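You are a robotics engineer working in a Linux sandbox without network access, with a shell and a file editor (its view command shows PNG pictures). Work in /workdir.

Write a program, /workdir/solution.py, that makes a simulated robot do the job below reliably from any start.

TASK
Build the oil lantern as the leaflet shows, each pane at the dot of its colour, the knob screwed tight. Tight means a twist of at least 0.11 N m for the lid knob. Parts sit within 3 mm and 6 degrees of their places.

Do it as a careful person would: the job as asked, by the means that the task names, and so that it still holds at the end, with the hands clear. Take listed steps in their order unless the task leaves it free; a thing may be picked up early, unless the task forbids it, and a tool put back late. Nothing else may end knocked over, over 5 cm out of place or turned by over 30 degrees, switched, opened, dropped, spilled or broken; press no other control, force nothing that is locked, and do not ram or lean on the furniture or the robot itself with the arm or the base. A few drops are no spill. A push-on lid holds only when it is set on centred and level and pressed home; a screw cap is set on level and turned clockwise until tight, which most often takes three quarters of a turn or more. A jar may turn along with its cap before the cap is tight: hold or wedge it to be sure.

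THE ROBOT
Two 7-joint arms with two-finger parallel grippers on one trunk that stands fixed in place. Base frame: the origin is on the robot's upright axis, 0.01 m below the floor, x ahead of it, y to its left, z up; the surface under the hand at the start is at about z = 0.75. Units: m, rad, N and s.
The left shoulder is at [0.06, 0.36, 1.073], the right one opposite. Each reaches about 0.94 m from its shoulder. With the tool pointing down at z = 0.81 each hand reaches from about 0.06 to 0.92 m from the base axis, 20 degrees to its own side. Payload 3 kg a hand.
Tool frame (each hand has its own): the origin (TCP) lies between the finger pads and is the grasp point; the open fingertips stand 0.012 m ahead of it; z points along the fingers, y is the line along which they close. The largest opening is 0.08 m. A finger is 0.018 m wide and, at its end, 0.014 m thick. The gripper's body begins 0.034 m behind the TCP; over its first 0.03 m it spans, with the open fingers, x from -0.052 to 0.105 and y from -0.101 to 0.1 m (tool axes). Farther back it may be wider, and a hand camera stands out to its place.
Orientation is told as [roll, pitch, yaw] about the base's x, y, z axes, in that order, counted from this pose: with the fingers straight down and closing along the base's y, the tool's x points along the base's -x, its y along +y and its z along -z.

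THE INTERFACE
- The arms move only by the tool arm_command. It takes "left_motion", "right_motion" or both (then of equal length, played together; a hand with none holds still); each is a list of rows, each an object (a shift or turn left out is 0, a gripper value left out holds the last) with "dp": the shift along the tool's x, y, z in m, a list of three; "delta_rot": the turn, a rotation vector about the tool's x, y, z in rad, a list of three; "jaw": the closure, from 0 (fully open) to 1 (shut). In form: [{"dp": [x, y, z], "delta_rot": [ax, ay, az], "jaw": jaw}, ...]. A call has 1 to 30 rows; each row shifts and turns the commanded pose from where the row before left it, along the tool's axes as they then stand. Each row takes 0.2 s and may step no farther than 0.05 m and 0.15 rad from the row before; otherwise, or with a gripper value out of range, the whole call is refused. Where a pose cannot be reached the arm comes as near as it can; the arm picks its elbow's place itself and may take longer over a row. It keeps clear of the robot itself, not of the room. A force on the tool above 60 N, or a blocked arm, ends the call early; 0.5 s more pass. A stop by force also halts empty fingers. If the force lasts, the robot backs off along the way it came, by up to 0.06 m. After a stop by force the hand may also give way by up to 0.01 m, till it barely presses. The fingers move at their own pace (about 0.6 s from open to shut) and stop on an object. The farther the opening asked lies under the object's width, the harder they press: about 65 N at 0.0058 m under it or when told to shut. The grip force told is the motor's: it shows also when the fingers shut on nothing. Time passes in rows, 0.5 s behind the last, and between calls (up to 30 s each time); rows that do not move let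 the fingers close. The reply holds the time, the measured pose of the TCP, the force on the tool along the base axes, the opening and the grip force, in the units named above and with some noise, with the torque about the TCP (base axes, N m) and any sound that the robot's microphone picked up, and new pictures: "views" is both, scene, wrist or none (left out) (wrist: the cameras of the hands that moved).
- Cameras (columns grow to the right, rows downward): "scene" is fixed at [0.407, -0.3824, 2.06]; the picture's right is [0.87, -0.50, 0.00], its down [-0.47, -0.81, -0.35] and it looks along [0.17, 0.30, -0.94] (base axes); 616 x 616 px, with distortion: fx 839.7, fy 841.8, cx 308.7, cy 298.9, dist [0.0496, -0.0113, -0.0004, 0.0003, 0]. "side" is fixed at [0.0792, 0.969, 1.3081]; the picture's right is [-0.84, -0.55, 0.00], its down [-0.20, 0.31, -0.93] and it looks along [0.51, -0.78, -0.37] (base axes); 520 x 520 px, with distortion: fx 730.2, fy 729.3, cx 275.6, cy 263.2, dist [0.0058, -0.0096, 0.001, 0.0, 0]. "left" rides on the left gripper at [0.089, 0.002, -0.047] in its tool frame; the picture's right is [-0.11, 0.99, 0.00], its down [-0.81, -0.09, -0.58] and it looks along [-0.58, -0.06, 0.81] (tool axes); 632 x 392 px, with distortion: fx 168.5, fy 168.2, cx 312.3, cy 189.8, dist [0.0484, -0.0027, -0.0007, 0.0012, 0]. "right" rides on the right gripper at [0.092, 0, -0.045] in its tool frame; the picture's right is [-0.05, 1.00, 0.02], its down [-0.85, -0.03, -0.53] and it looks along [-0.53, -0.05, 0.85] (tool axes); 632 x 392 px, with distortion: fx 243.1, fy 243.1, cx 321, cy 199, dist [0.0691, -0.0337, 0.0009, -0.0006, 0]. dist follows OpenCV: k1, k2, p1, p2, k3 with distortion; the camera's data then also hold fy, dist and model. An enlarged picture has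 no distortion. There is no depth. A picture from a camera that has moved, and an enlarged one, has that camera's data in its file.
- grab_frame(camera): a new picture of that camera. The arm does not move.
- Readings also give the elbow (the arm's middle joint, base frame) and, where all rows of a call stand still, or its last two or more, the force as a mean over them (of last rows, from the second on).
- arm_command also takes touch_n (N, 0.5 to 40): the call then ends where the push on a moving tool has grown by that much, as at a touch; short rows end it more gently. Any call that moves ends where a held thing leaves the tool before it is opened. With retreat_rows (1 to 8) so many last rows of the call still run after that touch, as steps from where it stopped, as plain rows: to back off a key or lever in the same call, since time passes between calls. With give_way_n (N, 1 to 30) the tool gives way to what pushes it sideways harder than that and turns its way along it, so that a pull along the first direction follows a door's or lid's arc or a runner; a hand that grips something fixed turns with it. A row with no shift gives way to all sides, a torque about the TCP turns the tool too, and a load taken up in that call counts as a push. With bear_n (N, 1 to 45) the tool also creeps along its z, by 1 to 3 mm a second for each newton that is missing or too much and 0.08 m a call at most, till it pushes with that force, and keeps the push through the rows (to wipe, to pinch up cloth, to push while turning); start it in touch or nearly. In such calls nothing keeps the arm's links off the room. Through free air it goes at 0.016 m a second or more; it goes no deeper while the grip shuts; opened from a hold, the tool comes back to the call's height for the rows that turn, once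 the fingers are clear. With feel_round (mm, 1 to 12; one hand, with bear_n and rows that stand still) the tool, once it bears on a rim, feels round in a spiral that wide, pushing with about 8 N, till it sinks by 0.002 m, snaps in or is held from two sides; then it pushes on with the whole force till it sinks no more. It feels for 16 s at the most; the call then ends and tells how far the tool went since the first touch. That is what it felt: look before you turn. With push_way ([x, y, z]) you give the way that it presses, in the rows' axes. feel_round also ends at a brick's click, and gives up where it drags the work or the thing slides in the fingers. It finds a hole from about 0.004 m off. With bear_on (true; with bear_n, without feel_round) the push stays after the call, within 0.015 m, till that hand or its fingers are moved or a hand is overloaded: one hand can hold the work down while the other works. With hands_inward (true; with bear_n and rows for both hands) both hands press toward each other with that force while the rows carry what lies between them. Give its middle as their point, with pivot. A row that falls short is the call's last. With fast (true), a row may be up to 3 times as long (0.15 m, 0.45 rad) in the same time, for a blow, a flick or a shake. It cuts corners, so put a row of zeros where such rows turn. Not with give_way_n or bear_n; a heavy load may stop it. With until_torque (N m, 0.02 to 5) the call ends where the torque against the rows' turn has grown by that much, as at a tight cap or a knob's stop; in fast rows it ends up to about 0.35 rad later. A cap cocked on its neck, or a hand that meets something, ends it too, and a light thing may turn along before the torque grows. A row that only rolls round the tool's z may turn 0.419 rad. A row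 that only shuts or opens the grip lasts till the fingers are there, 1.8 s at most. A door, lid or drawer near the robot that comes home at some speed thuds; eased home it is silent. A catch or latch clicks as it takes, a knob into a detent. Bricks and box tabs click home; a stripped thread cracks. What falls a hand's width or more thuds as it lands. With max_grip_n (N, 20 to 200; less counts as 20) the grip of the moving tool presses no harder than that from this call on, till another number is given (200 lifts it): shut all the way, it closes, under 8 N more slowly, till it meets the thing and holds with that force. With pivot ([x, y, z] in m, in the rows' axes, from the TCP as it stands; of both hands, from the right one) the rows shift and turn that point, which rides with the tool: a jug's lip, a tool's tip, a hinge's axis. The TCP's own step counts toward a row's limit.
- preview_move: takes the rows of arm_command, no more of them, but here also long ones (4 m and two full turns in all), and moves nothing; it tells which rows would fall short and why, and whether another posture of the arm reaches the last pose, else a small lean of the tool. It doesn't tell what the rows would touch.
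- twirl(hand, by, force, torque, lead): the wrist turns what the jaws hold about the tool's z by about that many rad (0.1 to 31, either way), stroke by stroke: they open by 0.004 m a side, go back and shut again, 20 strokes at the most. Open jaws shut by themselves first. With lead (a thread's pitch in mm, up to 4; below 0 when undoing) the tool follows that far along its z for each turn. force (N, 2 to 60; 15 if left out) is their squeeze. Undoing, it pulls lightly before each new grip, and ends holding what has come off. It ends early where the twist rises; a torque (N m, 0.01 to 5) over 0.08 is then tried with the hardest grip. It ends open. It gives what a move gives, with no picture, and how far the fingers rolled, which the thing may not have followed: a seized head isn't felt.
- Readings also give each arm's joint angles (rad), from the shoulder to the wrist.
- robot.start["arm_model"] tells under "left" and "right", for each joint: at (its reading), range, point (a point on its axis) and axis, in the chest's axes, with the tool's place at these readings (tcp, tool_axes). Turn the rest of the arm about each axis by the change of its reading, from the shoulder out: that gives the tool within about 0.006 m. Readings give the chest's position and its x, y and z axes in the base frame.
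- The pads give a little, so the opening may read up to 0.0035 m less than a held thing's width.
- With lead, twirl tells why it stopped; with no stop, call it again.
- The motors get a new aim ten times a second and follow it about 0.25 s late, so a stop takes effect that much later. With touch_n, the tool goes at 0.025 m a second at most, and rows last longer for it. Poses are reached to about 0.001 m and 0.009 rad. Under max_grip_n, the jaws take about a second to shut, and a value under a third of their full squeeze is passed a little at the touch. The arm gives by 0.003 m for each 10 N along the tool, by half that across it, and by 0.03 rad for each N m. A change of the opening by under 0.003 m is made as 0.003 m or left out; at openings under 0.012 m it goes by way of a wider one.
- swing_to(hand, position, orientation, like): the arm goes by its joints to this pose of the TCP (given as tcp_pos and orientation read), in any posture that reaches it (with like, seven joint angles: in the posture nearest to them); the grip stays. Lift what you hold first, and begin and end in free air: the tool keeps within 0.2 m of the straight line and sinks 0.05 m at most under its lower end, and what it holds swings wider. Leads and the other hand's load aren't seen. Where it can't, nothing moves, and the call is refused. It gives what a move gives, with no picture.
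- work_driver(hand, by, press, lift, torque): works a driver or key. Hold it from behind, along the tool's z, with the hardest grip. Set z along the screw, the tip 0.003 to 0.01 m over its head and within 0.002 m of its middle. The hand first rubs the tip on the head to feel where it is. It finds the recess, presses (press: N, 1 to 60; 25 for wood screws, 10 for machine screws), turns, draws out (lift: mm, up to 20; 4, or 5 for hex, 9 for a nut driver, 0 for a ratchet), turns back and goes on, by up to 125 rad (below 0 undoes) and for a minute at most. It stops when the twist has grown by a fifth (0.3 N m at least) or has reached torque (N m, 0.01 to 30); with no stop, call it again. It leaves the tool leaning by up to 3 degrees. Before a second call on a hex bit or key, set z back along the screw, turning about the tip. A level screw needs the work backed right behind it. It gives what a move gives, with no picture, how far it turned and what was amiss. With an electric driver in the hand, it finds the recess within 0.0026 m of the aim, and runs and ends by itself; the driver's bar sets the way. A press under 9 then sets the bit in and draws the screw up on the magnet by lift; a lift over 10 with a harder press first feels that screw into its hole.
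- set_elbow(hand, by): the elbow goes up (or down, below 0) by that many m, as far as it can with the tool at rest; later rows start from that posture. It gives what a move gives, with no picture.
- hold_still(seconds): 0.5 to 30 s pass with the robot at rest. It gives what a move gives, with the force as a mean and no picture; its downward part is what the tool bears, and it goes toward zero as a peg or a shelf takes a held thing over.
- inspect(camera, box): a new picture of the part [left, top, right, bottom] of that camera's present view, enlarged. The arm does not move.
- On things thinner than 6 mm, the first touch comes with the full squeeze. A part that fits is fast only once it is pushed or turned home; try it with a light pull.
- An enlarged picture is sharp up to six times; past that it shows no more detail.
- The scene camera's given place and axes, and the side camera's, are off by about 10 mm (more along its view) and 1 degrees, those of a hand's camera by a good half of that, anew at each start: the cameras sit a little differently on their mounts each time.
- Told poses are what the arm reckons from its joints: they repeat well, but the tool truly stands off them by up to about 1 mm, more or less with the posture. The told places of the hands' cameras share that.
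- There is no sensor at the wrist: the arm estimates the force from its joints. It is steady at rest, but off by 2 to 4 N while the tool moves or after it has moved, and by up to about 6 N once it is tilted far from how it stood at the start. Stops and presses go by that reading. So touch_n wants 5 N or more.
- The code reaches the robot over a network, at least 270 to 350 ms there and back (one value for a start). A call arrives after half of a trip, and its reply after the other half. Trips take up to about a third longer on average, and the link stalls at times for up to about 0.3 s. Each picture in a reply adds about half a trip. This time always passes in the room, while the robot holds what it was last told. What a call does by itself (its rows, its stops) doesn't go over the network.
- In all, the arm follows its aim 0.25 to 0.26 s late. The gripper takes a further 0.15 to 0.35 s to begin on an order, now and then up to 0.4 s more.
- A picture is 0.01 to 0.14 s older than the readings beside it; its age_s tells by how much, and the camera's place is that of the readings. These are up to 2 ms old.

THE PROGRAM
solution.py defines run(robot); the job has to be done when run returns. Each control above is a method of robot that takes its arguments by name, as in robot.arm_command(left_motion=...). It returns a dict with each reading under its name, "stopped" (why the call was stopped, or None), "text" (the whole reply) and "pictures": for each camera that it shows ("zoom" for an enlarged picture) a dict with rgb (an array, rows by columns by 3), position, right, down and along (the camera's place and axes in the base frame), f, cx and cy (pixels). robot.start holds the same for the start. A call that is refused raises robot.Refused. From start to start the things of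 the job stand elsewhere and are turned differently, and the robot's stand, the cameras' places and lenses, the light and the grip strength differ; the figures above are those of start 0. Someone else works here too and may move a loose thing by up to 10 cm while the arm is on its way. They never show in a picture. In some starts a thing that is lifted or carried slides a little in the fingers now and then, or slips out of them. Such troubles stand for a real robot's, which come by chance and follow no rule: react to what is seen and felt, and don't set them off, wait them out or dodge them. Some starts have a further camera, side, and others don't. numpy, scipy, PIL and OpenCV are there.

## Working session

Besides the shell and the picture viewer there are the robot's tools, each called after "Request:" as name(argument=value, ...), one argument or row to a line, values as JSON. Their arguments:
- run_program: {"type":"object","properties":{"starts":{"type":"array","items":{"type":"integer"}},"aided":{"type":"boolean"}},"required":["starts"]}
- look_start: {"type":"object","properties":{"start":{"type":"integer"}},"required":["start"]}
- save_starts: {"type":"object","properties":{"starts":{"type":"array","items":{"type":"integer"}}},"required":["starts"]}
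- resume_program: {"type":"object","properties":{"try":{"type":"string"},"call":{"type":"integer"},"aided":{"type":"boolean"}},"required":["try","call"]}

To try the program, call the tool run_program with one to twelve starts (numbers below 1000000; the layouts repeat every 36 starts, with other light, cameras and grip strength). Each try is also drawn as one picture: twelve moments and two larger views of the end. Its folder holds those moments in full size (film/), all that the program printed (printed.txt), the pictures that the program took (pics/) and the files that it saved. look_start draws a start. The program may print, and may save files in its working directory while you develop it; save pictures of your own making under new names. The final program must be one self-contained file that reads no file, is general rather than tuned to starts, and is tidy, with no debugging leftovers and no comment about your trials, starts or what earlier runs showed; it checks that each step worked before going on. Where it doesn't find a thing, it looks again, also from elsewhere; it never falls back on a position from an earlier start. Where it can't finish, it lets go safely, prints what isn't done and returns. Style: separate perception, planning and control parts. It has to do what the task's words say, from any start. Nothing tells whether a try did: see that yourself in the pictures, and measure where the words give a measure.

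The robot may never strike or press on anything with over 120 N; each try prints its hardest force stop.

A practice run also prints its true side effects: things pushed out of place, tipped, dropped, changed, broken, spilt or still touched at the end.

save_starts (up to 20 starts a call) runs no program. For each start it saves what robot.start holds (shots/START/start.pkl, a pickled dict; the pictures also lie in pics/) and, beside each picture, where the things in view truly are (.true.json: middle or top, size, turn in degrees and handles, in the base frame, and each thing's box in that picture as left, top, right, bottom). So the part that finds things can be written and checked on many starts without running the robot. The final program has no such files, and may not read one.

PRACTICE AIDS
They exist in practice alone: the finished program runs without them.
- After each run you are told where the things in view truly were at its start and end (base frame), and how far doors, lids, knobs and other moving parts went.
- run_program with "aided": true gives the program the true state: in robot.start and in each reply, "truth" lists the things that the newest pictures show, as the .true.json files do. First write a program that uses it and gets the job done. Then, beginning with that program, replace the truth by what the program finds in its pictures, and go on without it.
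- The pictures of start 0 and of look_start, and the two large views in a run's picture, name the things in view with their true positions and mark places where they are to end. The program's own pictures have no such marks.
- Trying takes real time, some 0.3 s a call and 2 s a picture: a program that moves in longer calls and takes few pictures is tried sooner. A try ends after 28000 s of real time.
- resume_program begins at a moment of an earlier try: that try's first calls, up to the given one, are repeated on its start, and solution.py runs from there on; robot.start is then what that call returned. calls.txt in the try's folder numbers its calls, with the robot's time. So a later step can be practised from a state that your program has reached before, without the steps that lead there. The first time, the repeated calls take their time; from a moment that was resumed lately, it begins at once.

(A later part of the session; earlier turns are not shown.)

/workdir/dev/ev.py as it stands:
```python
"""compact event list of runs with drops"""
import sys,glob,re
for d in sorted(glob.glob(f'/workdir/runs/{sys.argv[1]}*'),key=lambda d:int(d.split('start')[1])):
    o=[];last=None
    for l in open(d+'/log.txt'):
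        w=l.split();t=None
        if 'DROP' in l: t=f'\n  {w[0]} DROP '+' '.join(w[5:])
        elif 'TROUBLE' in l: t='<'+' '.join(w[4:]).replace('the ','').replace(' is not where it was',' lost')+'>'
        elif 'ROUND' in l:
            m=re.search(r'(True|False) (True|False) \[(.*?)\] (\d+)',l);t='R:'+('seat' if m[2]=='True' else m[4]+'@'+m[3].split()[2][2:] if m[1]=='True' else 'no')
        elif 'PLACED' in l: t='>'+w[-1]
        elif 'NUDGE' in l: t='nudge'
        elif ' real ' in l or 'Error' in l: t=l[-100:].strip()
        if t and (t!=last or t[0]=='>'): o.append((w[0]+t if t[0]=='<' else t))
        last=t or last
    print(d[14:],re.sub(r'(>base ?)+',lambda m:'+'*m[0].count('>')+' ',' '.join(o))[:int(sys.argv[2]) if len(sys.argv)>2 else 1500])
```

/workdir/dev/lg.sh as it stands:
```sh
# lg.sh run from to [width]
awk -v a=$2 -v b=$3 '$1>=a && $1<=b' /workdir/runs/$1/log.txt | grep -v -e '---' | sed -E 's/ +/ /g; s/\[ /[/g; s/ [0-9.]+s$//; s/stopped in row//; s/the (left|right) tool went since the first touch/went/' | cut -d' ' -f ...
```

Request:
run_program(
  starts=[144,145,147,148,151,153,154,155,156,158,162,163],
)

```text
start 144: the program ran to its end; ended at 1412 s after 845 calls; force stops 0; side effects: none; picture: runs/046_start144/film.png
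truly, at the start (base frame, m): grooved post middle [0.596, 0.243, 0.809], turned 159.0 degrees; grooved post middle [0.597, 0.194, 0.809], turned -118.0 degrees; grooved post middle [0.643, 0.244, 0.809], turned 6.0 degrees; grooved post middle [0.644, 0.195, 0.809], turned -63.0 degrees; grooved post middle [0.69, 0.245, 0.809], turned -175.0 degrees; grooved post middle [0.691, 0.196, 0.809], turned -135.0 degrees; red pane middle [0.917, -0.084, 0.794], turned -81.0 degrees; orange pane middle [0.751, -0.111, 0.794], turned 99.0 degrees; yellow pane middle [0.784, -0.106, 0.794], turned 99.0 degrees; green pane middle [0.851, -0.095, 0.794], turned 99.0 degrees; blue pane middle [0.884, -0.089, 0.794], turned 99.0 degrees; purple pane middle [0.817, -0.1, 0.794], turned -81.0 degrees; drip dish middle [0.826, -0.271, 0.757], turned -64.0 degrees; candle cup middle [0.767, 0.184, 0.761], turned 99.0 degrees; votive candle middle [0.732, 0.353, 0.766], turned -106.0 degrees; lantern crown middle [0.7, -0.326, 0.755], turned -17.0 degrees
truly, at the end (base frame, m): grooved post middle [0.777, 0.035, 0.806], turned 105.0 degrees; grooved post middle [0.761, 0.091, 0.806], turned 167.0 degrees; grooved post middle [0.736, -0.006, 0.806], turned -74.0 degrees; grooved post middle [0.705, 0.106, 0.806], turned -134.0 degrees; grooved post middle [0.68, 0.008, 0.806], turned -134.0 degrees; grooved post middle [0.664, 0.064, 0.806], turned -74.0 degrees; red pane middle [0.673, 0.036, 0.805], turned -75.0 degrees; orange pane middle [0.708, 0.001, 0.805], turned -15.0 degrees; yellow pane middle [0.756, 0.014, 0.805], turned 46.0 degrees; green pane middle [0.749, -0.113, 0.794], turned 99.0 degrees; blue pane middle [0.733, 0.098, 0.805], turned 166.0 degrees;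 purple pane middle [0.684, 0.085, 0.805], turned -134.0 degrees; drip dish middle [0.721, 0.05, 0.768], turned 58.0 degrees; candle cup middle [0.72, 0.05, 0.776], turned -125.0 degrees; votive candle middle [0.72, 0.05, 0.785], turned -46.0 degrees; lantern crown middle [0.7, -0.326, 0.755], turned -17.0 degrees

start 145: the program ran to its end; ended at 1546 s after 846 calls; force stops 0; side effects: none; picture: runs/046_start145/film.png
truly, at the start (base frame, m): grooved post middle [0.466, 0.149, 0.794], turned -102.0 degrees; grooved post middle [0.475, 0.099, 0.794], turned 118.0 degrees; grooved post middle [0.513, 0.157, 0.794], turned 101.0 degrees; grooved post middle [0.522, 0.108, 0.794], turned 109.0 degrees; grooved post middle [0.56, 0.166, 0.794], turned 129.0 degrees; grooved post middle [0.569, 0.117, 0.794], turned -92.0 degrees; red pane middle [0.6, -0.161, 0.778], turned 100.0 degrees; orange pane middle [0.77, -0.129, 0.778], turned 100.0 degrees; yellow pane middle [0.702, -0.142, 0.778], turned -80.0 degrees; green pane middle [0.668, -0.148, 0.778], turned 100.0 degrees; blue pane middle [0.736, -0.136, 0.778], turned -80.0 degrees; purple pane middle [0.634, -0.155, 0.778], turned 100.0 degrees; drip dish middle [0.461, 0.38, 0.74], turned 102.0 degrees; candle cup middle [0.754, -0.294, 0.744], turned -33.0 degrees; votive candle middle [0.522, 0.262, 0.749], turned 81.0 degrees; lantern crown middle [0.462, -0.289, 0.738], turned -105.0 degrees
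truly, at the end (base frame, m): grooved post middle [0.555, -0.023, 0.79], turned -170.0 degrees; grooved post middle [0.575, 0.032, 0.79], turned 130.0 degrees; grooved post middle [0.634, 0.042, 0.79], turned -170.0 degrees; grooved post middle [0.592, -0.069, 0.79], turned 130.0 degrees; grooved post middle [0.672, -0.004, 0.79], turned 130.0 degrees; grooved post middle [0.651, -0.059, 0.79], turned -171.0 degrees; red pane middle [0.573, -0.046, 0.789], turned 129.0 degrees; orange pane middle [0.622, -0.064, 0.789], turned 9.0 degrees; yellow pane middle [0.662, -0.031, 0.789], turned -111.0 degrees; green pane middle [0.653, 0.019, 0.789], turned 129.0 degrees; blue pane middle [0.605, 0.037, 0.789], turned -171.0 degrees; purple pane middle [0.565, 0.005, 0.789], turned 70.0 degrees; drip dish middle [0.613, -0.013, 0.752], turned 97.0 degrees; candle cup middle [0.612, -0.012, 0.759], turned 67.0 degrees; votive candle middle [0.612, -0.013, 0.769], turned 121.0 degrees; lantern crown middle [0.613, -0.013, 0.837], turned -170.0 degrees

start 147: the program ran to its end; ended at 1385 s after 761 calls; force stops 0; side effects: none; picture: runs/046_start147/film.png
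truly, at the start (base frame, m): grooved post middle [0.63, 0.182, 0.796], turned 67.0 degrees; grooved post middle [0.656, 0.14, 0.796], turned 34.0 degrees; grooved post middle [0.67, 0.208, 0.796], turned -83.0 degrees; grooved post middle [0.697, 0.166, 0.796], turned -169.0 degrees; grooved post middle [0.71, 0.234, 0.796], turned -37.0 degrees; grooved post middle [0.737, 0.192, 0.796], turned 145.0 degrees; red pane middle [0.778, -0.22, 0.78], turned 79.0 degrees; orange pane middle [0.643, -0.193, 0.78], turned 79.0 degrees; yellow pane middle [0.677, -0.2, 0.78], turned 79.0 degrees; green pane middle [0.609, -0.186, 0.78], turned 79.0 degrees; blue pane middle [0.744, -0.213, 0.78], turned -101.0 degrees; purple pane middle [0.71, -0.206, 0.78], turned -101.0 degrees; drip dish middle [0.811, 0.166, 0.743], turned -125.0 degrees; candle cup middle [0.805, -0.005, 0.746], turned -34.0 degrees; votive candle middle [0.885, 0.28, 0.752], turned -49.0 degrees; lantern crown middle [0.539, -0.344, 0.74], turned -88.0 degrees
truly, at the end (base frame, m): grooved post middle [0.716, -0.022, 0.792], turned -16.0 degrees; grooved post middle [0.701, 0.036, 0.792], turned 45.0 degrees; grooved post middle [0.644, 0.052, 0.792], turned -135.0 degrees; grooved post middle [0.674, -0.064, 0.792], turned 164.0 degrees; grooved post middle [0.617, -0.048, 0.792], turned -136.0 degrees; grooved post middle [0.602, 0.01, 0.792], turned 164.0 degrees; red pane middle [0.623, 0.031, 0.791], turned 44.0 degrees; orange pane middle [0.609, -0.019, 0.791], turned 105.0 degrees; yellow pane middle [0.645, -0.056, 0.791], turned -16.0 degrees; green pane middle [0.695, -0.042, 0.791], turned 45.0 degrees; blue pane middle [0.709, 0.007, 0.791], turned -75.0 degrees; purple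 pane middle [0.673, 0.044, 0.791], turned -15.0 degrees; drip dish middle [0.658, -0.006, 0.754], turned -110.0 degrees; candle cup middle [0.659, -0.005, 0.762], turned -20.0 degrees; votive candle middle [0.66, -0.004, 0.771], turned -79.0 degrees; lantern crown middle [0.659, -0.006, 0.839], turned -16.0 degrees

start 148: the program ran to its end; ended at 1399 s after 786 calls; force stops 0; side effects: none; picture: runs/046_start148/film.png
truly, at the start (base frame, m): grooved post middle [0.64, 0.15, 0.798], turned -158.0 degrees; grooved post middle [0.63, 0.102, 0.798], turned -31.0 degrees; grooved post middle [0.686, 0.141, 0.798], turned 62.0 degrees; grooved post middle [0.676, 0.093, 0.798], turned 169.0 degrees; grooved post middle [0.732, 0.132, 0.798], turned -171.0 degrees; grooved post middle [0.722, 0.084, 0.798], turned 84.0 degrees; red pane middle [0.623, -0.267, 0.783], turned -127.0 degrees; orange pane middle [0.569, -0.227, 0.783], turned -127.0 degrees; yellow pane middle [0.516, -0.187, 0.783], turned 53.0 degrees; green pane middle [0.542, -0.207, 0.783], turned -127.0 degrees; blue pane middle [0.596, -0.247, 0.783], turned -127.0 degrees; purple pane middle [0.65, -0.287, 0.783], turned 53.0 degrees; drip dish middle [0.801, 0.047, 0.746], turned -101.0 degrees; candle cup middle [0.685, 0.204, 0.75], turned 24.0 degrees; votive candle middle [0.8, -0.356, 0.755], turned 47.0 degrees; lantern crown middle [0.497, -0.344, 0.744], turned -115.0 degrees
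truly, at the end (base frame, m): grooved post middle [0.693, -0.11, 0.795], turned -35.0 degrees; grooved post middle [0.698, -0.053, 0.795], turned 25.0 degrees; grooved post middle [0.593, -0.102, 0.795], turned -35.0 degrees; grooved post middle [0.651, -0.019, 0.795], turned -154.0 degrees; grooved post middle [0.598, -0.044, 0.795], turned 145.0 degrees; grooved post middle [0.641, -0.135, 0.795], turned 25.0 degrees; red pane middle [0.625, -0.031, 0.794], turned -155.0 degrees; orange pane middle [0.595, -0.073, 0.794], turned -95.0 degrees; yellow pane middle [0.617, -0.118, 0.794], turned 145.0 degrees; green pane middle [0.667, -0.122, 0.794], turned -155.0 degrees; blue pane middle [0.695, -0.081, 0.794], turned -95.0 degrees; purple pane middle [0.674, -0.036, 0.794], turned 145.0 degrees; drip dish middle [0.646, -0.076, 0.757], turned 119.0 degrees; candle cup middle [0.646, -0.076, 0.765], turned -26.0 degrees; votive candle middle [0.646, -0.076, 0.774], turned 147.0 degrees; lantern crown middle [0.646, -0.077, 0.84], turned -95.0 degrees

start 151: the program ran to its end; ended at 1458 s after 845 calls; force stops 0; side effects: none; picture: runs/046_start151/film.png
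truly, at the start (base frame, m): grooved post middle [0.628, -0.063, 0.802], turned 76.0 degrees; grooved post middle [0.623, -0.112, 0.802], turned -148.0 degrees; grooved post middle [0.675, -0.068, 0.802], turned 109.0 degrees; grooved post middle [0.67, -0.116, 0.802], turned 78.0 degrees; grooved post middle [0.722, -0.072, 0.802], turned -47.0 degrees; grooved post middle [0.717, -0.121, 0.802], turned 6.0 degrees; red pane middle [0.455, -0.389, 0.786], turned -103.0 degrees; orange pane middle [0.587, -0.42, 0.786], turned -103.0 degrees; yellow pane middle [0.554, -0.412, 0.786], turned 77.0 degrees; green pane middle [0.422, -0.381, 0.786], turned 77.0 degrees; blue pane middle [0.521, -0.404, 0.786], turned -103.0 degrees; purple pane middle [0.488, -0.397, 0.786], turned -103.0 degrees; drip dish middle [0.499, -0.174, 0.75], turned -49.0 degrees; candle cup middle [0.746, 0.038, 0.753], turned 39.0 degrees; votive candle middle [0.508, 0.041, 0.759], turned 85.0 degrees; lantern crown middle [0.389, -0.524, 0.747], turned -103.0 degrees
truly, at the end (base frame, m): grooved post middle [0.651, -0.317, 0.799], turned -167.0 degrees; grooved post middle [0.668, -0.261, 0.799], turned -107.0 degrees; grooved post middle [0.628, -0.218, 0.799], turned 73.0 degrees; grooved post middle [0.594, -0.33, 0.799], turned 133.0 degrees; grooved post middle [0.571, -0.231, 0.799], turned 13.0 degrees; grooved post middle [0.554, -0.287, 0.799], turned -47.0 degrees; red pane middle [0.562, -0.259, 0.798], turned -107.0 degrees; orange pane middle [0.574, -0.308, 0.798], turned -47.0 degrees; yellow pane middle [0.623, -0.323, 0.798], turned 13.0 degrees; green pane middle [0.659, -0.289, 0.798], turned 73.0 degrees; blue pane middle [0.649, -0.24, 0.798], turned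 -47.0 degrees; purple pane middle [0.6, -0.225, 0.798], turned -167.0 degrees; drip dish middle [0.611, -0.274, 0.761], turned -75.0 degrees; candle cup middle [0.611, -0.274, 0.768], turned 111.0 degrees; votive candle middle [0.61, -0.273, 0.777], turned 23.0 degrees; lantern crown middle [0.612, -0.274, 0.844], turned 73.0 degrees

start 153: the program ran to its end; ended at 1501 s after 856 calls; force stops 0; side effects: none; picture: runs/046_start153/film.png
truly, at the start (base frame, m): grooved post middle [0.706, -0.321, 0.793], turned -13.0 degrees; grooved post middle [0.704, -0.273, 0.793], turned 107.0 degrees; grooved post middle [0.66, -0.323, 0.793], turned 175.0 degrees; grooved post middle [0.658, -0.275, 0.793], turned 123.0 degrees; grooved post middle [0.613, -0.325, 0.793], turned -122.0 degrees; grooved post middle [0.611, -0.276, 0.793], turned 117.0 degrees; red pane middle [0.638, 0.046, 0.777], turned -99.0 degrees; orange pane middle [0.472, 0.074, 0.777], turned -99.0 degrees; yellow pane middle [0.505, 0.069, 0.777], turned -99.0 degrees; green pane middle [0.605, 0.052, 0.777], turned 81.0 degrees; blue pane middle [0.538, 0.063, 0.777], turned -99.0 degrees; purple pane middle [0.572, 0.058, 0.777], turned 81.0 degrees; drip dish middle [0.733, -0.48, 0.74], turned -74.0 degrees; candle cup middle [0.361, 0.053, 0.744], turned 157.0 degrees; votive candle middle [0.694, 0.086, 0.749], turned -111.0 degrees; lantern crown middle [0.515, -0.425, 0.738], turned -114.0 degrees
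truly, at the end (base frame, m): grooved post middle [0.596, -0.092, 0.789], turned 3.0 degrees; grooved post middle [0.602, -0.193, 0.789], turned 123.0 degrees; grooved post middle [0.654, -0.089, 0.789], turned -177.0 degrees; grooved post middle [0.57, -0.144, 0.789], turned 63.0 degrees; grooved post middle [0.686, -0.137, 0.789], turned -117.0 degrees; grooved post middle [0.66, -0.189, 0.789], turned -177.0 degrees; red pane middle [0.585, -0.169, 0.788], turned -57.0 degrees; orange pane middle [0.631, -0.191, 0.788], turned 3.0 degrees; yellow pane middle [0.673, -0.164, 0.788], turned -116.0 degrees; green pane middle [0.67, -0.113, 0.788], turned 123.0 degrees; blue pane middle [0.625, -0.091, 0.788], turned -177.0 degrees; purple pane middle [0.583, -0.118, 0.788], turned 64.0 degrees; drip dish middle [0.627, -0.141, 0.752], turned 49.0 degrees; candle cup middle [0.627, -0.141, 0.759], turned 100.0 degrees; votive candle middle [0.627, -0.141, 0.768], turned 130.0 degrees; lantern crown middle [0.628, -0.141, 0.835], turned 4.0 degrees

start 154: the program ran to its end; ended at 2090 s after 1250 calls; force stops 0; side effects: none; picture: runs/046_start154/film.png
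truly, at the start (base frame, m): grooved post middle [0.761, -0.155, 0.799], turned 140.0 degrees; grooved post middle [0.754, -0.103, 0.799], turned -66.0 degrees; grooved post middle [0.711, -0.161, 0.799], turned 165.0 degrees; grooved post middle [0.705, -0.109, 0.799], turned 27.0 degrees; grooved post middle [0.662, -0.167, 0.799], turned 113.0 degrees; grooved post middle [0.655, -0.115, 0.799], turned 145.0 degrees; red pane middle [0.641, 0.214, 0.782], turned -94.0 degrees; orange pane middle [0.749, 0.207, 0.782], turned -94.0 degrees; yellow pane middle [0.677, 0.212, 0.782], turned -94.0 degrees; green pane middle [0.713, 0.209, 0.782], turned -94.0 degrees; blue pane middle [0.569, 0.219, 0.782], turned -94.0 degrees; purple pane middle [0.605, 0.217, 0.782], turned -94.0 degrees; drip dish middle [0.468, 0.371, 0.743], turned -167.0 degrees; candle cup middle [0.492, 0.252, 0.747], turned 172.0 degrees; votive candle middle [0.582, 0.377, 0.752], turned -7.0 degrees; lantern crown middle [0.413, -0.214, 0.74], turned 133.0 degrees
truly, at the end (base frame, m): grooved post middle [0.645, 0.09, 0.795], turned 94.0 degrees; grooved post middle [0.593, 0.055, 0.795], turned 35.0 degrees; grooved post middle [0.653, -0.034, 0.795], turned 154.0 degrees; grooved post middle [0.597, -0.006, 0.795], turned 95.0 degrees; grooved post middle [0.701, 0.062, 0.795], turned 155.0 degrees; grooved post middle [0.704, 0.0, 0.795], turned 95.0 degrees; red pane middle [0.595, 0.025, 0.794], turned -87.0 degrees; orange pane middle [0.625, -0.02, 0.794], turned -26.0 degrees; yellow pane middle [0.679, -0.017, 0.794], turned -146.0 degrees; green pane middle [0.702, 0.031, 0.794], turned -86.0 degrees; blue pane middle [0.673, 0.076, 0.794], turned -26.0 degrees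; purple pane middle [0.619, 0.073, 0.794], turned -146.0 degrees; drip dish middle [0.648, 0.028, 0.755], turned -179.0 degrees; candle cup middle [0.649, 0.029, 0.763], turned 115.0 degrees; votive candle middle [0.648, 0.029, 0.772], turned -18.0 degrees; lantern crown middle [0.649, 0.028, 0.843], turned 153.0 degrees

start 155: the program ran to its end; ended at 1328 s after 765 calls; force stops 0; side effects: none; picture: runs/046_start155/film.png
truly, at the start (base frame, m): grooved post middle [0.708, 0.334, 0.803], turned 99.0 degrees; grooved post middle [0.71, 0.283, 0.803], turned -94.0 degrees; grooved post middle [0.757, 0.335, 0.803], turned -55.0 degrees; grooved post middle [0.758, 0.285, 0.803], turned -149.0 degrees; grooved post middle [0.805, 0.336, 0.803], turned -120.0 degrees; grooved post middle [0.806, 0.286, 0.803], turned -37.0 degrees; red pane middle [0.621, -0.037, 0.787], turned -122.0 degrees; orange pane middle [0.591, -0.018, 0.787], turned 58.0 degrees; yellow pane middle [0.68, -0.075, 0.787], turned 58.0 degrees; green pane middle [0.709, -0.093, 0.787], turned 57.0 degrees; blue pane middle [0.65, -0.056, 0.787], turned 58.0 degrees; purple pane middle [0.738, -0.112, 0.787], turned 58.0 degrees; drip dish middle [0.799, -0.322, 0.749], turned 68.0 degrees; candle cup middle [0.478, 0.115, 0.753], turned -7.0 degrees; votive candle middle [0.487, -0.007, 0.758], turned -98.0 degrees; lantern crown middle [0.525, -0.19, 0.746], turned -11.0 degrees
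truly, at the end (base frame, m): grooved post middle [0.714, 0.004, 0.799], turned -128.0 degrees; grooved post middle [0.692, 0.06, 0.799], turned -68.0 degrees; grooved post middle [0.774, -0.005, 0.799], turned 52.0 degrees; grooved post middle [0.729, 0.107, 0.799], turned -128.0 degrees; grooved post middle [0.811, 0.043, 0.799], turned -8.0 degrees; grooved post middle [0.788, 0.099, 0.799], turned -68.0 degrees; red pane middle [0.71, 0.083, 0.798], turned -127.0 degrees; orange pane middle [0.704, 0.032, 0.798], turned 112.0 degrees; yellow pane middle [0.744, 0.0, 0.798], turned -8.0 degrees; green pane middle [0.792, 0.018, 0.798], turned 52.0 degrees; blue pane middle [0.799, 0.07, 0.798], turned -68.0 degrees; purple pane middle [0.758, 0.102, 0.798], turned -8.0 degrees; drip dish middle [0.751, 0.052, 0.76], turned 135.0 degrees; candle cup middle [0.752, 0.051, 0.768], turned -45.0 degrees; votive candle middle [0.753, 0.051, 0.777], turned 180.0 degrees; lantern crown middle [0.751, 0.051, 0.846], turned -8.0 degrees

start 156: the program ran to its end; ended at 1900 s after 924 calls; force stops 0; side effects: none; picture: runs/046_start156/film.png
truly, at the start (base frame, m): grooved post middle [0.785, -0.265, 0.797], turned 75.0 degrees; grooved post middle [0.789, -0.212, 0.797], turned -67.0 degrees; grooved post middle [0.734, -0.262, 0.797], turned 38.0 degrees; grooved post middle [0.738, -0.209, 0.797], turned -78.0 degrees; grooved post middle [0.683, -0.258, 0.797], turned -122.0 degrees; grooved post middle [0.687, -0.205, 0.797], turned 167.0 degrees; red pane middle [0.607, 0.087, 0.78], turned 117.0 degrees; orange pane middle [0.574, 0.07, 0.78], turned -63.0 degrees; yellow pane middle [0.64, 0.104, 0.78], turned -63.0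 degrees; green pane middle [0.672, 0.121, 0.78], turned 117.0 degrees; blue pane middle [0.509, 0.036, 0.78], turned -63.0 degrees; purple pane middle [0.542, 0.053, 0.78], turned -63.0 degrees; drip dish middle [0.521, 0.167, 0.74], turned 99.0 degrees; candle cup middle [0.866, 0.304, 0.744], turned -21.0 degrees; votive candle middle [0.812, -0.406, 0.75], turned 27.0 degrees; lantern crown middle [0.523, -0.267, 0.737], turned -178.0 degrees
truly, at the end (base frame, m): grooved post middle [0.734, -0.102, 0.793], turned 178.0 degrees; grooved post middle [0.674, 0.01, 0.793], turned -2.0 degrees; grooved post middle [0.671, -0.1, 0.793], turned -2.0 degrees; grooved post middle [0.641, -0.045, 0.793], turned 179.0 degrees; grooved post middle [0.767, -0.048, 0.793], turned -122.0 degrees; grooved post middle [0.737, 0.007, 0.793], turned -62.0 degrees; red pane middle [0.657, -0.017, 0.792], turned 58.0 degrees; orange pane middle [0.655, -0.072, 0.792], turned -62.0 degrees; yellow pane middle [0.703, -0.101, 0.792], turned -2.0 degrees; green pane middle [0.751, -0.075, 0.792], turned 58.0 degrees; blue pane middle [0.752, -0.021, 0.792], turned -62.0 degrees; purple pane middle [0.706, 0.009, 0.792], turned -2.0 degrees; drip dish middle [0.703, -0.047, 0.752], turned 67.0 degrees; candle cup middle [0.704, -0.047, 0.76], turned -25.0 degrees; votive candle middle [0.704, -0.047, 0.77], turned -140.0 degrees; lantern crown middle [0.705, -0.046, 0.843], turned -122.0 degrees

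start 158: the program ran to its end; ended at 1305 s after 766 calls; force stops 0; side effects: none; picture: runs/046_start158/film.png
truly, at the start (base frame, m): grooved post middle [0.619, 0.062, 0.8], turned 105.0 degrees; grooved post middle [0.603, 0.015, 0.8], turned 91.0 degrees; grooved post middle [0.663, 0.047, 0.8], turned -106.0 degrees; grooved post middle [0.648, 0.001, 0.8], turned -131.0 degrees; grooved post middle [0.708, 0.032, 0.8], turned 73.0 degrees; grooved post middle [0.692, -0.014, 0.8], turned 44.0 degrees; red pane middle [0.583, -0.318, 0.784], turned -92.0 degrees; orange pane middle [0.616, -0.319, 0.784], turned 88.0 degrees; yellow pane middle [0.549, -0.316, 0.784], turned 88.0 degrees; green pane middle [0.65, -0.32, 0.784], turned -92.0 degrees; blue pane middle [0.684, -0.322, 0.784], turned 88.0 degrees; purple pane middle [0.717, -0.323, 0.784], turned 88.0 degrees; drip dish middle [0.822, -0.095, 0.748], turned 142.0 degrees; candle cup middle [0.501, -0.158, 0.751], turned 109.0 degrees; votive candle middle [0.858, 0.113, 0.757], turned -70.0 degrees; lantern crown middle [0.548, -0.476, 0.745], turned -68.0 degrees
truly, at the end (base frame, m): grooved post middle [0.662, -0.181, 0.796], turned 60.0 degrees; grooved post middle [0.691, -0.232, 0.796], turned 119.0 degrees; grooved post middle [0.691, -0.131, 0.796], turned -121.0 degrees; grooved post middle [0.749, -0.232, 0.796], turned 179.0 degrees; grooved post middle [0.75, -0.131, 0.796], turned 60.0 degrees; grooved post middle [0.778, -0.182, 0.796], turned 0.0 degrees; red pane middle [0.677, -0.156, 0.795], turned -120.0 degrees; orange pane middle [0.676, -0.206, 0.795], turned 120.0 degrees; yellow pane middle [0.72, -0.232, 0.795], turned 0.0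 degrees; green pane middle [0.764, -0.207, 0.795], turned -120.0 degrees; blue pane middle [0.764, -0.157, 0.795], turned 120.0 degrees; purple pane middle [0.721, -0.131, 0.795], turned -1.0 degrees; drip dish middle [0.719, -0.182, 0.759], turned 157.0 degrees; candle cup middle [0.719, -0.182, 0.766], turned 63.0 degrees; votive candle middle [0.719, -0.181, 0.775], turned -85.0 degrees; lantern crown middle [0.721, -0.181, 0.842], turned 59.0 degrees

start 162: the program ran to its end; ended at 1486 s after 793 calls; force stops 0; side effects: none; picture: runs/046_start162/film.png
truly, at the start (base frame, m): grooved post middle [0.607, 0.132, 0.79], turned -5.0 degrees; grooved post middle [0.636, 0.093, 0.79], turned -109.0 degrees; grooved post middle [0.645, 0.16, 0.79], turned -21.0 degrees; grooved post middle [0.674, 0.121, 0.79], turned 175.0 degrees; grooved post middle [0.682, 0.187, 0.79], turned 120.0 degrees; grooved post middle [0.711, 0.148, 0.79], turned 22.0 degrees; red pane middle [0.754, -0.197, 0.774], turned 87.0 degrees; orange pane middle [0.687, -0.193, 0.774], turned -93.0 degrees; yellow pane middle [0.721, -0.195, 0.774], turned 87.0 degrees; green pane middle [0.654, -0.191, 0.774], turned 87.0 degrees; blue pane middle [0.821, -0.2, 0.774], turned 87.0 degrees; purple pane middle [0.788, -0.198, 0.774], turned -93.0 degrees; drip dish middle [0.778, -0.401, 0.738], turned -43.0 degrees; candle cup middle [0.85, 0.063, 0.741], turned -117.0 degrees; votive candle middle [0.516, 0.091, 0.747], turned -29.0 degrees; lantern crown middle [0.491, -0.363, 0.735], turned -89.0 degrees
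truly, at the end (base frame, m): grooved post middle [0.715, -0.076, 0.786], turned 87.0 degrees; grooved post middle [0.718, -0.019, 0.786], turned -94.0 degrees; grooved post middle [0.663, -0.102, 0.786], turned -93.0 degrees; grooved post middle [0.615, -0.07, 0.786], turned 87.0 degrees; grooved post middle [0.67, 0.013, 0.786], turned -153.0 degrees; grooved post middle [0.618, -0.013, 0.786], turned 146.0 degrees; red pane middle [0.617, -0.041, 0.785], turned 86.0 degrees; orange pane middle [0.639, -0.086, 0.785], turned -34.0 degrees; yellow pane middle [0.689, -0.089, 0.785], turned 27.0 degrees; green pane middle [0.717, -0.048, 0.785], turned 87.0 degrees; blue pane middle [0.695, -0.003, 0.785], turned 146.0 degrees; purple pane middle [0.645, 0.001, 0.785], turned -153.0 degrees; drip dish middle [0.666, -0.045, 0.749], turned 89.0 degrees; candle cup middle [0.666, -0.045, 0.756], turned -151.0 degrees; votive candle middle [0.666, -0.044, 0.765], turned -137.0 degrees; lantern crown middle [0.666, -0.045, 0.831], turned -33.0 degrees

start 163: the program ran to its end; ended at 1492 s after 821 calls; force stops 0; side effects: none; picture: runs/046_start163/film.png
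truly, at the start (base frame, m): grooved post middle [0.662, 0.279, 0.811], turned -116.0 degrees; grooved post middle [0.653, 0.227, 0.811], turned -23.0 degrees; grooved post middle [0.712, 0.271, 0.811], turned -112.0 degrees; grooved post middle [0.703, 0.219, 0.811], turned 162.0 degrees; grooved post middle [0.762, 0.263, 0.811], turned 119.0 degrees; grooved post middle [0.753, 0.211, 0.811], turned 178.0 degrees; red pane middle [0.745, -0.171, 0.794], turned 84.0 degrees; orange pane middle [0.818, -0.179, 0.794], turned -96.0 degrees; yellow pane middle [0.709, -0.167, 0.794], turned 84.0 degrees; green pane middle [0.636, -0.159, 0.794], turned 84.0 degrees; blue pane middle [0.782, -0.175, 0.794], turned -96.0 degrees; purple pane middle [0.673, -0.163, 0.794], turned 84.0 degrees; drip dish middle [0.545, 0.189, 0.755], turned -57.0 degrees; candle cup middle [0.841, 0.255, 0.759], turned 93.0 degrees; votive candle middle [0.804, -0.274, 0.764], turned 119.0 degrees; lantern crown middle [0.65, -0.316, 0.752], turned -94.0 degrees
truly, at the end (base frame, m): grooved post middle [0.799, -0.018, 0.807], turned -120.0 degrees; grooved post middle [0.766, -0.072, 0.807], turned -61.0 degrees; grooved post middle [0.704, 0.038, 0.807], turned -120.0 degrees; grooved post middle [0.673, -0.017, 0.807], turned 180.0 degrees; grooved post middle [0.767, 0.037, 0.807], turned 180.0 degrees; grooved post middle [0.704, -0.071, 0.807], turned -121.0 degrees; red pane middle [0.688, -0.044, 0.806], turned 119.0 degrees; orange pane middle [0.735, -0.071, 0.806], turned 179.0 degrees; yellow pane middle [0.782, -0.045, 0.806], turned 60.0 degrees; green pane middle [0.783, 0.01, 0.806], turned 120.0 degrees; blue pane middle [0.736, 0.037, 0.806], turned 179.0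 degrees; purple pane middle [0.688, 0.011, 0.806], turned 60.0 degrees; drip dish middle [0.735, -0.016, 0.767], turned -132.0 degrees; candle cup middle [0.735, -0.017, 0.775], turned 19.0 degrees; votive candle middle [0.735, -0.017, 0.785], turned 14.0 degrees; lantern crown middle [0.735, -0.017, 0.857], turned 0.0 degrees
```

```bash
cd /workdir && python dev/ev.py 046 700; cd dev; python chk.py 046 | cut -c1-150; for d in ../runs/046*; do tr -s ' \n' < $d/printed.txt | head -c 300 | grep . | grep -v '^ *$'; done
```

```text
046_start144 + >dish >cup +++++++++ >rack + >rack + >rack 551<green pane cannot be set in as it is held> >rack 576<green pane cannot be set in as it is held> >rack 601<green pane cannot be set in as it is held> >rack 630<base lost> >rack R:no 657<base lost> 711<base is not to be seen> 845  1412 real 1457 cpu 121
046_start145 + >dish >cup +++++++++++ >rack ++ 605<bowl lost> R:0@733 >crown >bowl >lid 846  1546 real 2099 cpu 103
046_start147 + >dish >cup +++++++++++++ >crown >bowl >lid 761  1384 real 2067 cpu 90
046_start148 + >dish >cup +++++++++++++ >crown >bowl 629<knob lost> R:seat 786  1399 real 2163 cpu 87
046_start151 109<dish lost> R:0@742 + >dish >cup +++++++++++++ >crown >bowl >lid 845  1458 real 2230 cpu 100
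046_start153 + >dish 159<candle lost> R:0@734 >cup +++ 314<post lost> R:seat ++++++++++ >crown >bowl >lid 856  1501 real 2586 cpu 192
046_start154 >table + >dish >cup ++++++++++++ 555<crown lost> R:0@735 + >crown 637<lid lost> R:0@735 >bowl 705<knob lost> R:no 711<knob lost> 799<knob is not to be seen> 1250  2090 real 2521 cpu 674
046_start155 >table + >dish >cup +++++++++++++ >crown >bowl >lid 765  1328 real 1991 cpu 98
046_start156 + 134<cup lost> R:no 153<cup lost> R:180@757 208<cup lost> R:90@756 252<cup lost> R:0@732 >dish >cup +++++++++++++ >crown >bowl 736<knob lost> R:0@732 >lid 924  1900 real 2724 cpu 507
046_start158 + >dish >cup +++++++++++++ >crown >bowl >lid 766  1304 real 2017 cpu 89
046_start162 >table + >dish >cup +++++++++++++ >crown >bowl >lid 793  1486 real 2200 cpu 101
046_start163 + 123<cup lost> R:0@746 >dish >cup +++++++++ 469<purple pane lost> R:seat ++++ >crown >bowl >lid 821  1492 real 2066 cpu 107
046_start144 twist [] bowl [-148.4   -8.1   -0.6] lid [-196.8  229.2   -0.9] knob [-265.7   73.4   -0.9] pecks 65 lean 0
046_start145 twist [0.19] bowl [-0.   0.7 94.9] lid [  2.6   0.7 110.5] knob [  2.5   0.3 136.4] pecks 63 lean 0
046_start147 twist [0.23] bowl [-0.2 -0.4 94.5] lid [  2.1   0.6 110.3] knob [  2.    0.2 136. ] pecks 52 lean 0
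046_start148 twist [0.21] bowl [ 0.5  0.4 94.6] lid [  2.3  -1.4 110.6] knob [  2.1  -1.5 136.2] pecks 52 lean 0
046_start151 twist [0.1, 0.2] bowl [-0.   1.  94.7] lid [  2.6  -1.2 110.4] knob [  2.3  -1.4 136.2] pecks 56 lean 0
046_start153 twist [0.15, 0.27] bowl [ 0.6  1.  94.8] lid [  3.    1.8 110.4] knob [  3.6   1.9 136. ] pecks 54 lean 0
046_start154 twist [] bowl [-0.4  1.4 95.2] lid [ -0.4  -0.2 110.3] knob [  2.    1.4 138.5] pecks 70 lean 0
046_start155 twist [0.18] bowl [ 0.4 -0.8 95.3] lid [ -1.5  -1.2 110.5] knob [ -1.7  -1.  136.1] pecks 52 lean 0
046_start156 twist [0.22] bowl [-0.7 -0.4 94.8] lid [  2.5   0.9 110.5] knob [  2.3   0.3 136.5] pecks 56 lean 0
046_start158 twist [0.2] bowl [-0.6  0.5 95. ] lid [  2.3   0.3 110.5] knob [  2.2   0.2 136.1] pecks 56 lean 0
046_start162 twist [0.18] bowl [-0.5  0.3 94.9] lid [  3.   -1.2 110.3] knob [  3.6  -1.2 136. ] pecks 59 lean 0
046_start163 twist [0.19] bowl [-0.9  2.2 94.9] lid [  1.9   1.6 110.5] knob [  1.8   1.3 136.4] pecks 53 lean 0
Stopped: the base is not to be seen. Not done: setting in the green pane, setting in the crown, setting in the bowl, setting in the lid, setting in the knob, tightening the knob.
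Stopped: the knob is not to be seen. Not done: setting in the knob, tightening the knob.
```

```bash
cd /workdir && cat dev/f.sh; awk '$1>=515 && $1<=660' runs/046_start144/log.txt | grep -v "settle\|elbow\|---" | cut -c1-150 | head -90
```

```text
sh /workdir/dev/lg.sh $1 $2 $3 ${4:-125} | grep -v -e settle -e elbow -e ' side ' -e reached | sed -E 's/^([0-9]+) [0-9]+/\1/'; echo
517   950   #205 see base 0.91 d[ 0.1  0.2 -0.1] r[-0.  0.  0.]  0.1s
518   950   #206 see red pane 0.90 d[ 0.3 -0.5 -0.1] r[ 0.   0.  -0.5]  0.0s
518   950 PLACED red pane [ 0.3 -0.5 -0.1] base
518   950 PLAN green pane right cost 23.4 w49.3 tilt 15 roll -0.9 at [ 0.848 -0.095  0.755] -> pane rack 0.4s
520   957   #207 see pane rack 0.71 d[0.8 0.2 0.1] r[ 0. -0.  0.]  0.1s
521   957   #208 see green pane 0.90 d[ 0.6  0.2 -0.1] r[ 0.1 -0.1  0. ]  0.4s
522   961    reached [-0.1  0.5 -0.9] [-0.2  0.2  0. ]
523   961   #209 see green pane 0.89 d[ 0.3 -0.4 -0.1] r[-0.1 -0.1 -0.2]  0.1s
525   964    reached [ 1.   0.  -0.9] [-0.1  0.2  0.2]
526   966    shut green pane 48.6
529   970   #210 see pane rack 0.85 d[-0.5  0.2  0. ] r[ 0. -0. -0.]  0.1s
530   970   #211 held green pane 0.79 d[ 0.5 -0.  -0.3] r[ 0.  -0.3 -0.1]  0.1s
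531   976    reached [ 0.5  0.1 -1.5] [ 0.3 -0.2  0.2]
532   976   #212 see pane rack 0.86 d[-0.3 -0.2 -0.1] r[ 0. -0. -0.]  0.1s
533   976   #213 held green pane 0.78 d[ 0.1  0.1 -0. ] r[ 0.1 -0.1  0. ]  0.1s
536   983    reached [0.9 0.1 2.7] [ 0.1 -0.2 -0.1]
540   987   #214 see pane rack 0.57 d[0.  0.1 0.2] r[ 0. -0.  0.]  0.1s
541   987   #215 see green pane 0.90 d[ 1.8  0.7 -0.1] r[ 0.9 -4.8 -0. ]  0.8s
541   987 PLACED green pane [ 1.8  0.7 -0.1] pane rack
541   987 PLAN green pane right cost 15.3 w2.8 tilt 45 roll 0.6 at [ 0.751 -0.111  0.755] -> base 0.4s
544   998   #216 see pane rack 0.55 d[-0.8  0.2  0.1] r[ 0. -0.  0.]  0.1s
545   998   #217 see green pane 0.81 d[-0.7  0.6 -0. ] r[0.  0.6 0.2]  0.4s
546  1003    reached [ 0.4 -0.3 -0.6] [ 0.  -0.1 -0.2]
547  1003   #218 see green pane 0.80 d[ 0. -0.  0.] r[-0.   0.3 -0.3]  0.1s
549  1008    reached [ 0.2  0.4 -0.9] [0.  0.1 0.2]
550  1010    shut green pane 2.0
551  1012 TROUBLE put the green pane cannot be set in as it is held
553  1014   #219 see pane rack 0.56 d[-0.1  0.3  0. ] r[0. 0. 0.]  0.1s
554  1014   #220 held green pane 0.61 d[-0.3 -0.2 -0. ] r[-0.1  0.2  0.3]  0.1s
555  1020    reached [ 0.6  0.8 -0.8] [-0.2  0.3 -0.1]
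556  1020   #221 see pane rack 0.75 d[ 0.7 -0.5  0. ] r[-0.  0.  0.]  0.1s
557  1020   #222 held green pane 0.65 d[ 0.3  0.  -0. ] r[ 0.  -0.1  0.2]  0.2s
559  1026    ! right [0.7501, -0.1162, 0.8352] [0.7, 4.0, 3.0] 0.002 stopped in row 13 (right hand): touch
559  1026    touched [0.4 0.4 2.6] [-0.2  0.2  0.1]
563  1031   #223 see pane rack 0.72 d[ 0.1 -0.3 -0.1] r[-0.  0. -0.]  0.1s
564  1031   #224 see green pane 0.80 d[ 0.4 -4.3  0.1] r[-0.   0.2 -0.2]  0.1s
564  1031 PLACED green pane [ 0.4 -4.3  0.1] pane rack
564  1031 PLAN green pane right cost 15.3 w2.8 tilt 45 roll 0.6 at [ 0.749 -0.116  0.755] -> base 0.3s
566  1034   #225 see pane rack 0.78 d[-0.5  0.4  0. ] r[ 0. -0.  0.]  0.1s
567  1034   #226 see green pane 0.87 d[-0.4  5.2 -0.1] r[ 0.2 -0.1 -0.1]  0.4s
567  1034 PLAN green pane right cost 15.3 w2.8 tilt 45 roll 0.6 at [ 0.748 -0.11   0.755] -> base 0.4s
569  1038   #227 see pane rack 0.77 d[ 0.   0.2 -0. ] r[ 0.  0. -0.]  0.1s
570  1038   #228 see green pane 0.87 d[ 0.1 -0.  -0. ] r[ 0.1 -0.1  0.1]  0.4s
571  1042    reached [ 0.   1.  -0.4] [ 0.3 -0.3 -0.2]
572  1042   #229 see green pane 0.84 d[-0.2 -0.1 -0. ] r[-0.   0.2  0.1]  0.1s
574  1047    reached [ 0.2  0.6 -0.5] [ 0.2 -0.  -0.3]
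575  1049    shut green pane 2.0
576  1051 TROUBLE put the green pane cannot be set in as it is held
578  1053   #230 see pane rack 0.32 d[-0.1  0.3  0. ] r[ 0.  0. -0.]  0.1s
579  1053   #231 held green pane 0.63 d[ 0.3  0.1 -0.2] r[ 0.  -0.   0.4]  0.1s
580  1060    reached [-0.2  1.2 -0.6] [-0.3  0.  -0.2]
581  1060   #232 see pane rack 0.75 d[ 0.5 -0.6 -0. ] r[ 0.  -0.   0.1]  0.1s
582  1060   #233 held green pane 0.64 d[ 0.3  0.1 -0.1] r[ 0.1 -0.1  0.3]  0.2s
586  1068    ! right [0.7495, -0.1154, 0.8366] [-0.6, 2.8, 2.5] 0.002 stopped in row 13 (right hand): touch
586  1068    touched [-0.4  1.2  3.1] [-0.2 -0.1 -0.1]
591  1073   #234 see pane rack 0.53 d[ 0.3 -0.2  0. ] r[-0.  0.  0.]  0.1s
592  1073   #235 see green pane 0.70 d[-0.4 -0.  -0.1] r[-0.3  2.8 -0.2]  0.3s
592  1073 PLACED green pane [-0.4 -0.  -0.1] pane rack
592  1073 PLAN green pane right cost 15.3 w2.8 tilt 45 roll 0.6 at [ 0.749 -0.112  0.755] -> base 0.3s
594  1077   #236 see pane rack 0.62 d[-0.5  0.4 -0.1] r[ 0.   0.  -0.1]  0.1s
595  1077   #237 see green pane 0.89 d[-0.1  0.8  0.2] r[-0.1  0.3  0.2]  0.4s
596  1081    reached [ 0.1  0.5 -0.3] [ 0.1 -0.3 -0.1]
597  1081   #238 see green pane 0.91 d[-0.2 -0.1 -0. ] r[0.1 0.1 0. ]  0.0s
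599  1086    reached [0.9 0.1 0.2] [-0.1  0.1 -0.1]
600  1088    shut green pane 2.0
601  1090 TROUBLE put the green pane cannot be set in as it is held
603  1092   #239 see pane rack 0.54 d[-0.3  0.4  0. ] r[ 0.  0. -0.]  0.1s
604  1092   #240 held green pane 0.53 d[ 0.6  0.4 -0.2] r[ 0.2 -0.2  0.9]  0.1s
605  1099    reached [ 0.2 -0.6 -0.2] [ 0.3 -0.1  0.1]
606  1099   #241 see pane rack 0.75 d[ 0.3 -0.5 -0. ] r[ 0.  0. -0.]  0.1s
607  1099   #242 held green pane 0.67 d[ 0.3  0.1 -0. ] r[ 0.  -0.  -0.2]  0.2s
611  1107    ! right [0.7501, -0.1179, 0.8365] [0.8, 3.8, 2.7] 0.002 stopped in row 13 (right hand): touch
611  1107    touched [ 0.1 -0.8  2.9] [-0.2 -0.2 -0.1]
617  1114   #243 see pane rack 0.77 d[-0.2  0.1 -0.1] r[ 0.  0. -0.]  0.1s
618  1114   #244 see green pane 0.79 d[ 0.8 -4.1  0.2] r[-0.   0.1  0. ]  0.1s
618  1114 PLACED green pane [ 0.8 -4.1  0.2] pane rack
618  1114 PLAN green pane right cost 15.3 w2.8 tilt 45 roll 0.6 at [ 0.749 -0.115  0.755] -> base 0.4s
620  1117   #245 see pane rack 0.73 d[-0.2  0.1  0.2] r[ 0.  -0.  -0.1]  0.1s
621  1117   #246 see green pane 0.87 d[-0.5  2.5 -0. ] r[ 0.2 -0.  -0. ]  0.4s
622  1121    reached [ 0.  -0.7  0. ] [ 0.  -0.   0.2]
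623  1121   #247 see green pane 0.84 d[-0.  -0.4 -0.1] r[0.  0.  0.1]  0.1s
625  1126    reached [-0.4 -0.3  0.3] [ 0.  -0.   0.1]
626  1128    shut green pane 2.0
629  1133   #248 see base 0.03 d[ 4.7 -9.6 -0. ] r[-0. -0. -6.]  0.2s
630  1133   #249 see base 0.00 d[0.2 0.2 0. ] r[ 0. -0.  0.]  0.2s
630  1133 TROUBLE put the base is not where it was
632  1137   #250 see pane rack 0.50 d[-0.3  0.   0. ] r[0. 0. 0.]  0.1s
633  1137   #251 held green pane 0.62 d[-0.4  0.4 -0.3] r[ 0.2  0.3 -0.1]  0.1s
634  1144    reached [ 0.4 -0.8 -0.8] [-0.2  0.3 -0.3]
635  1144   #252 see pane rack 0.74 d[ 0.7 -0.3  0.1] r[ 0. -0. -0.]  0.1s
```

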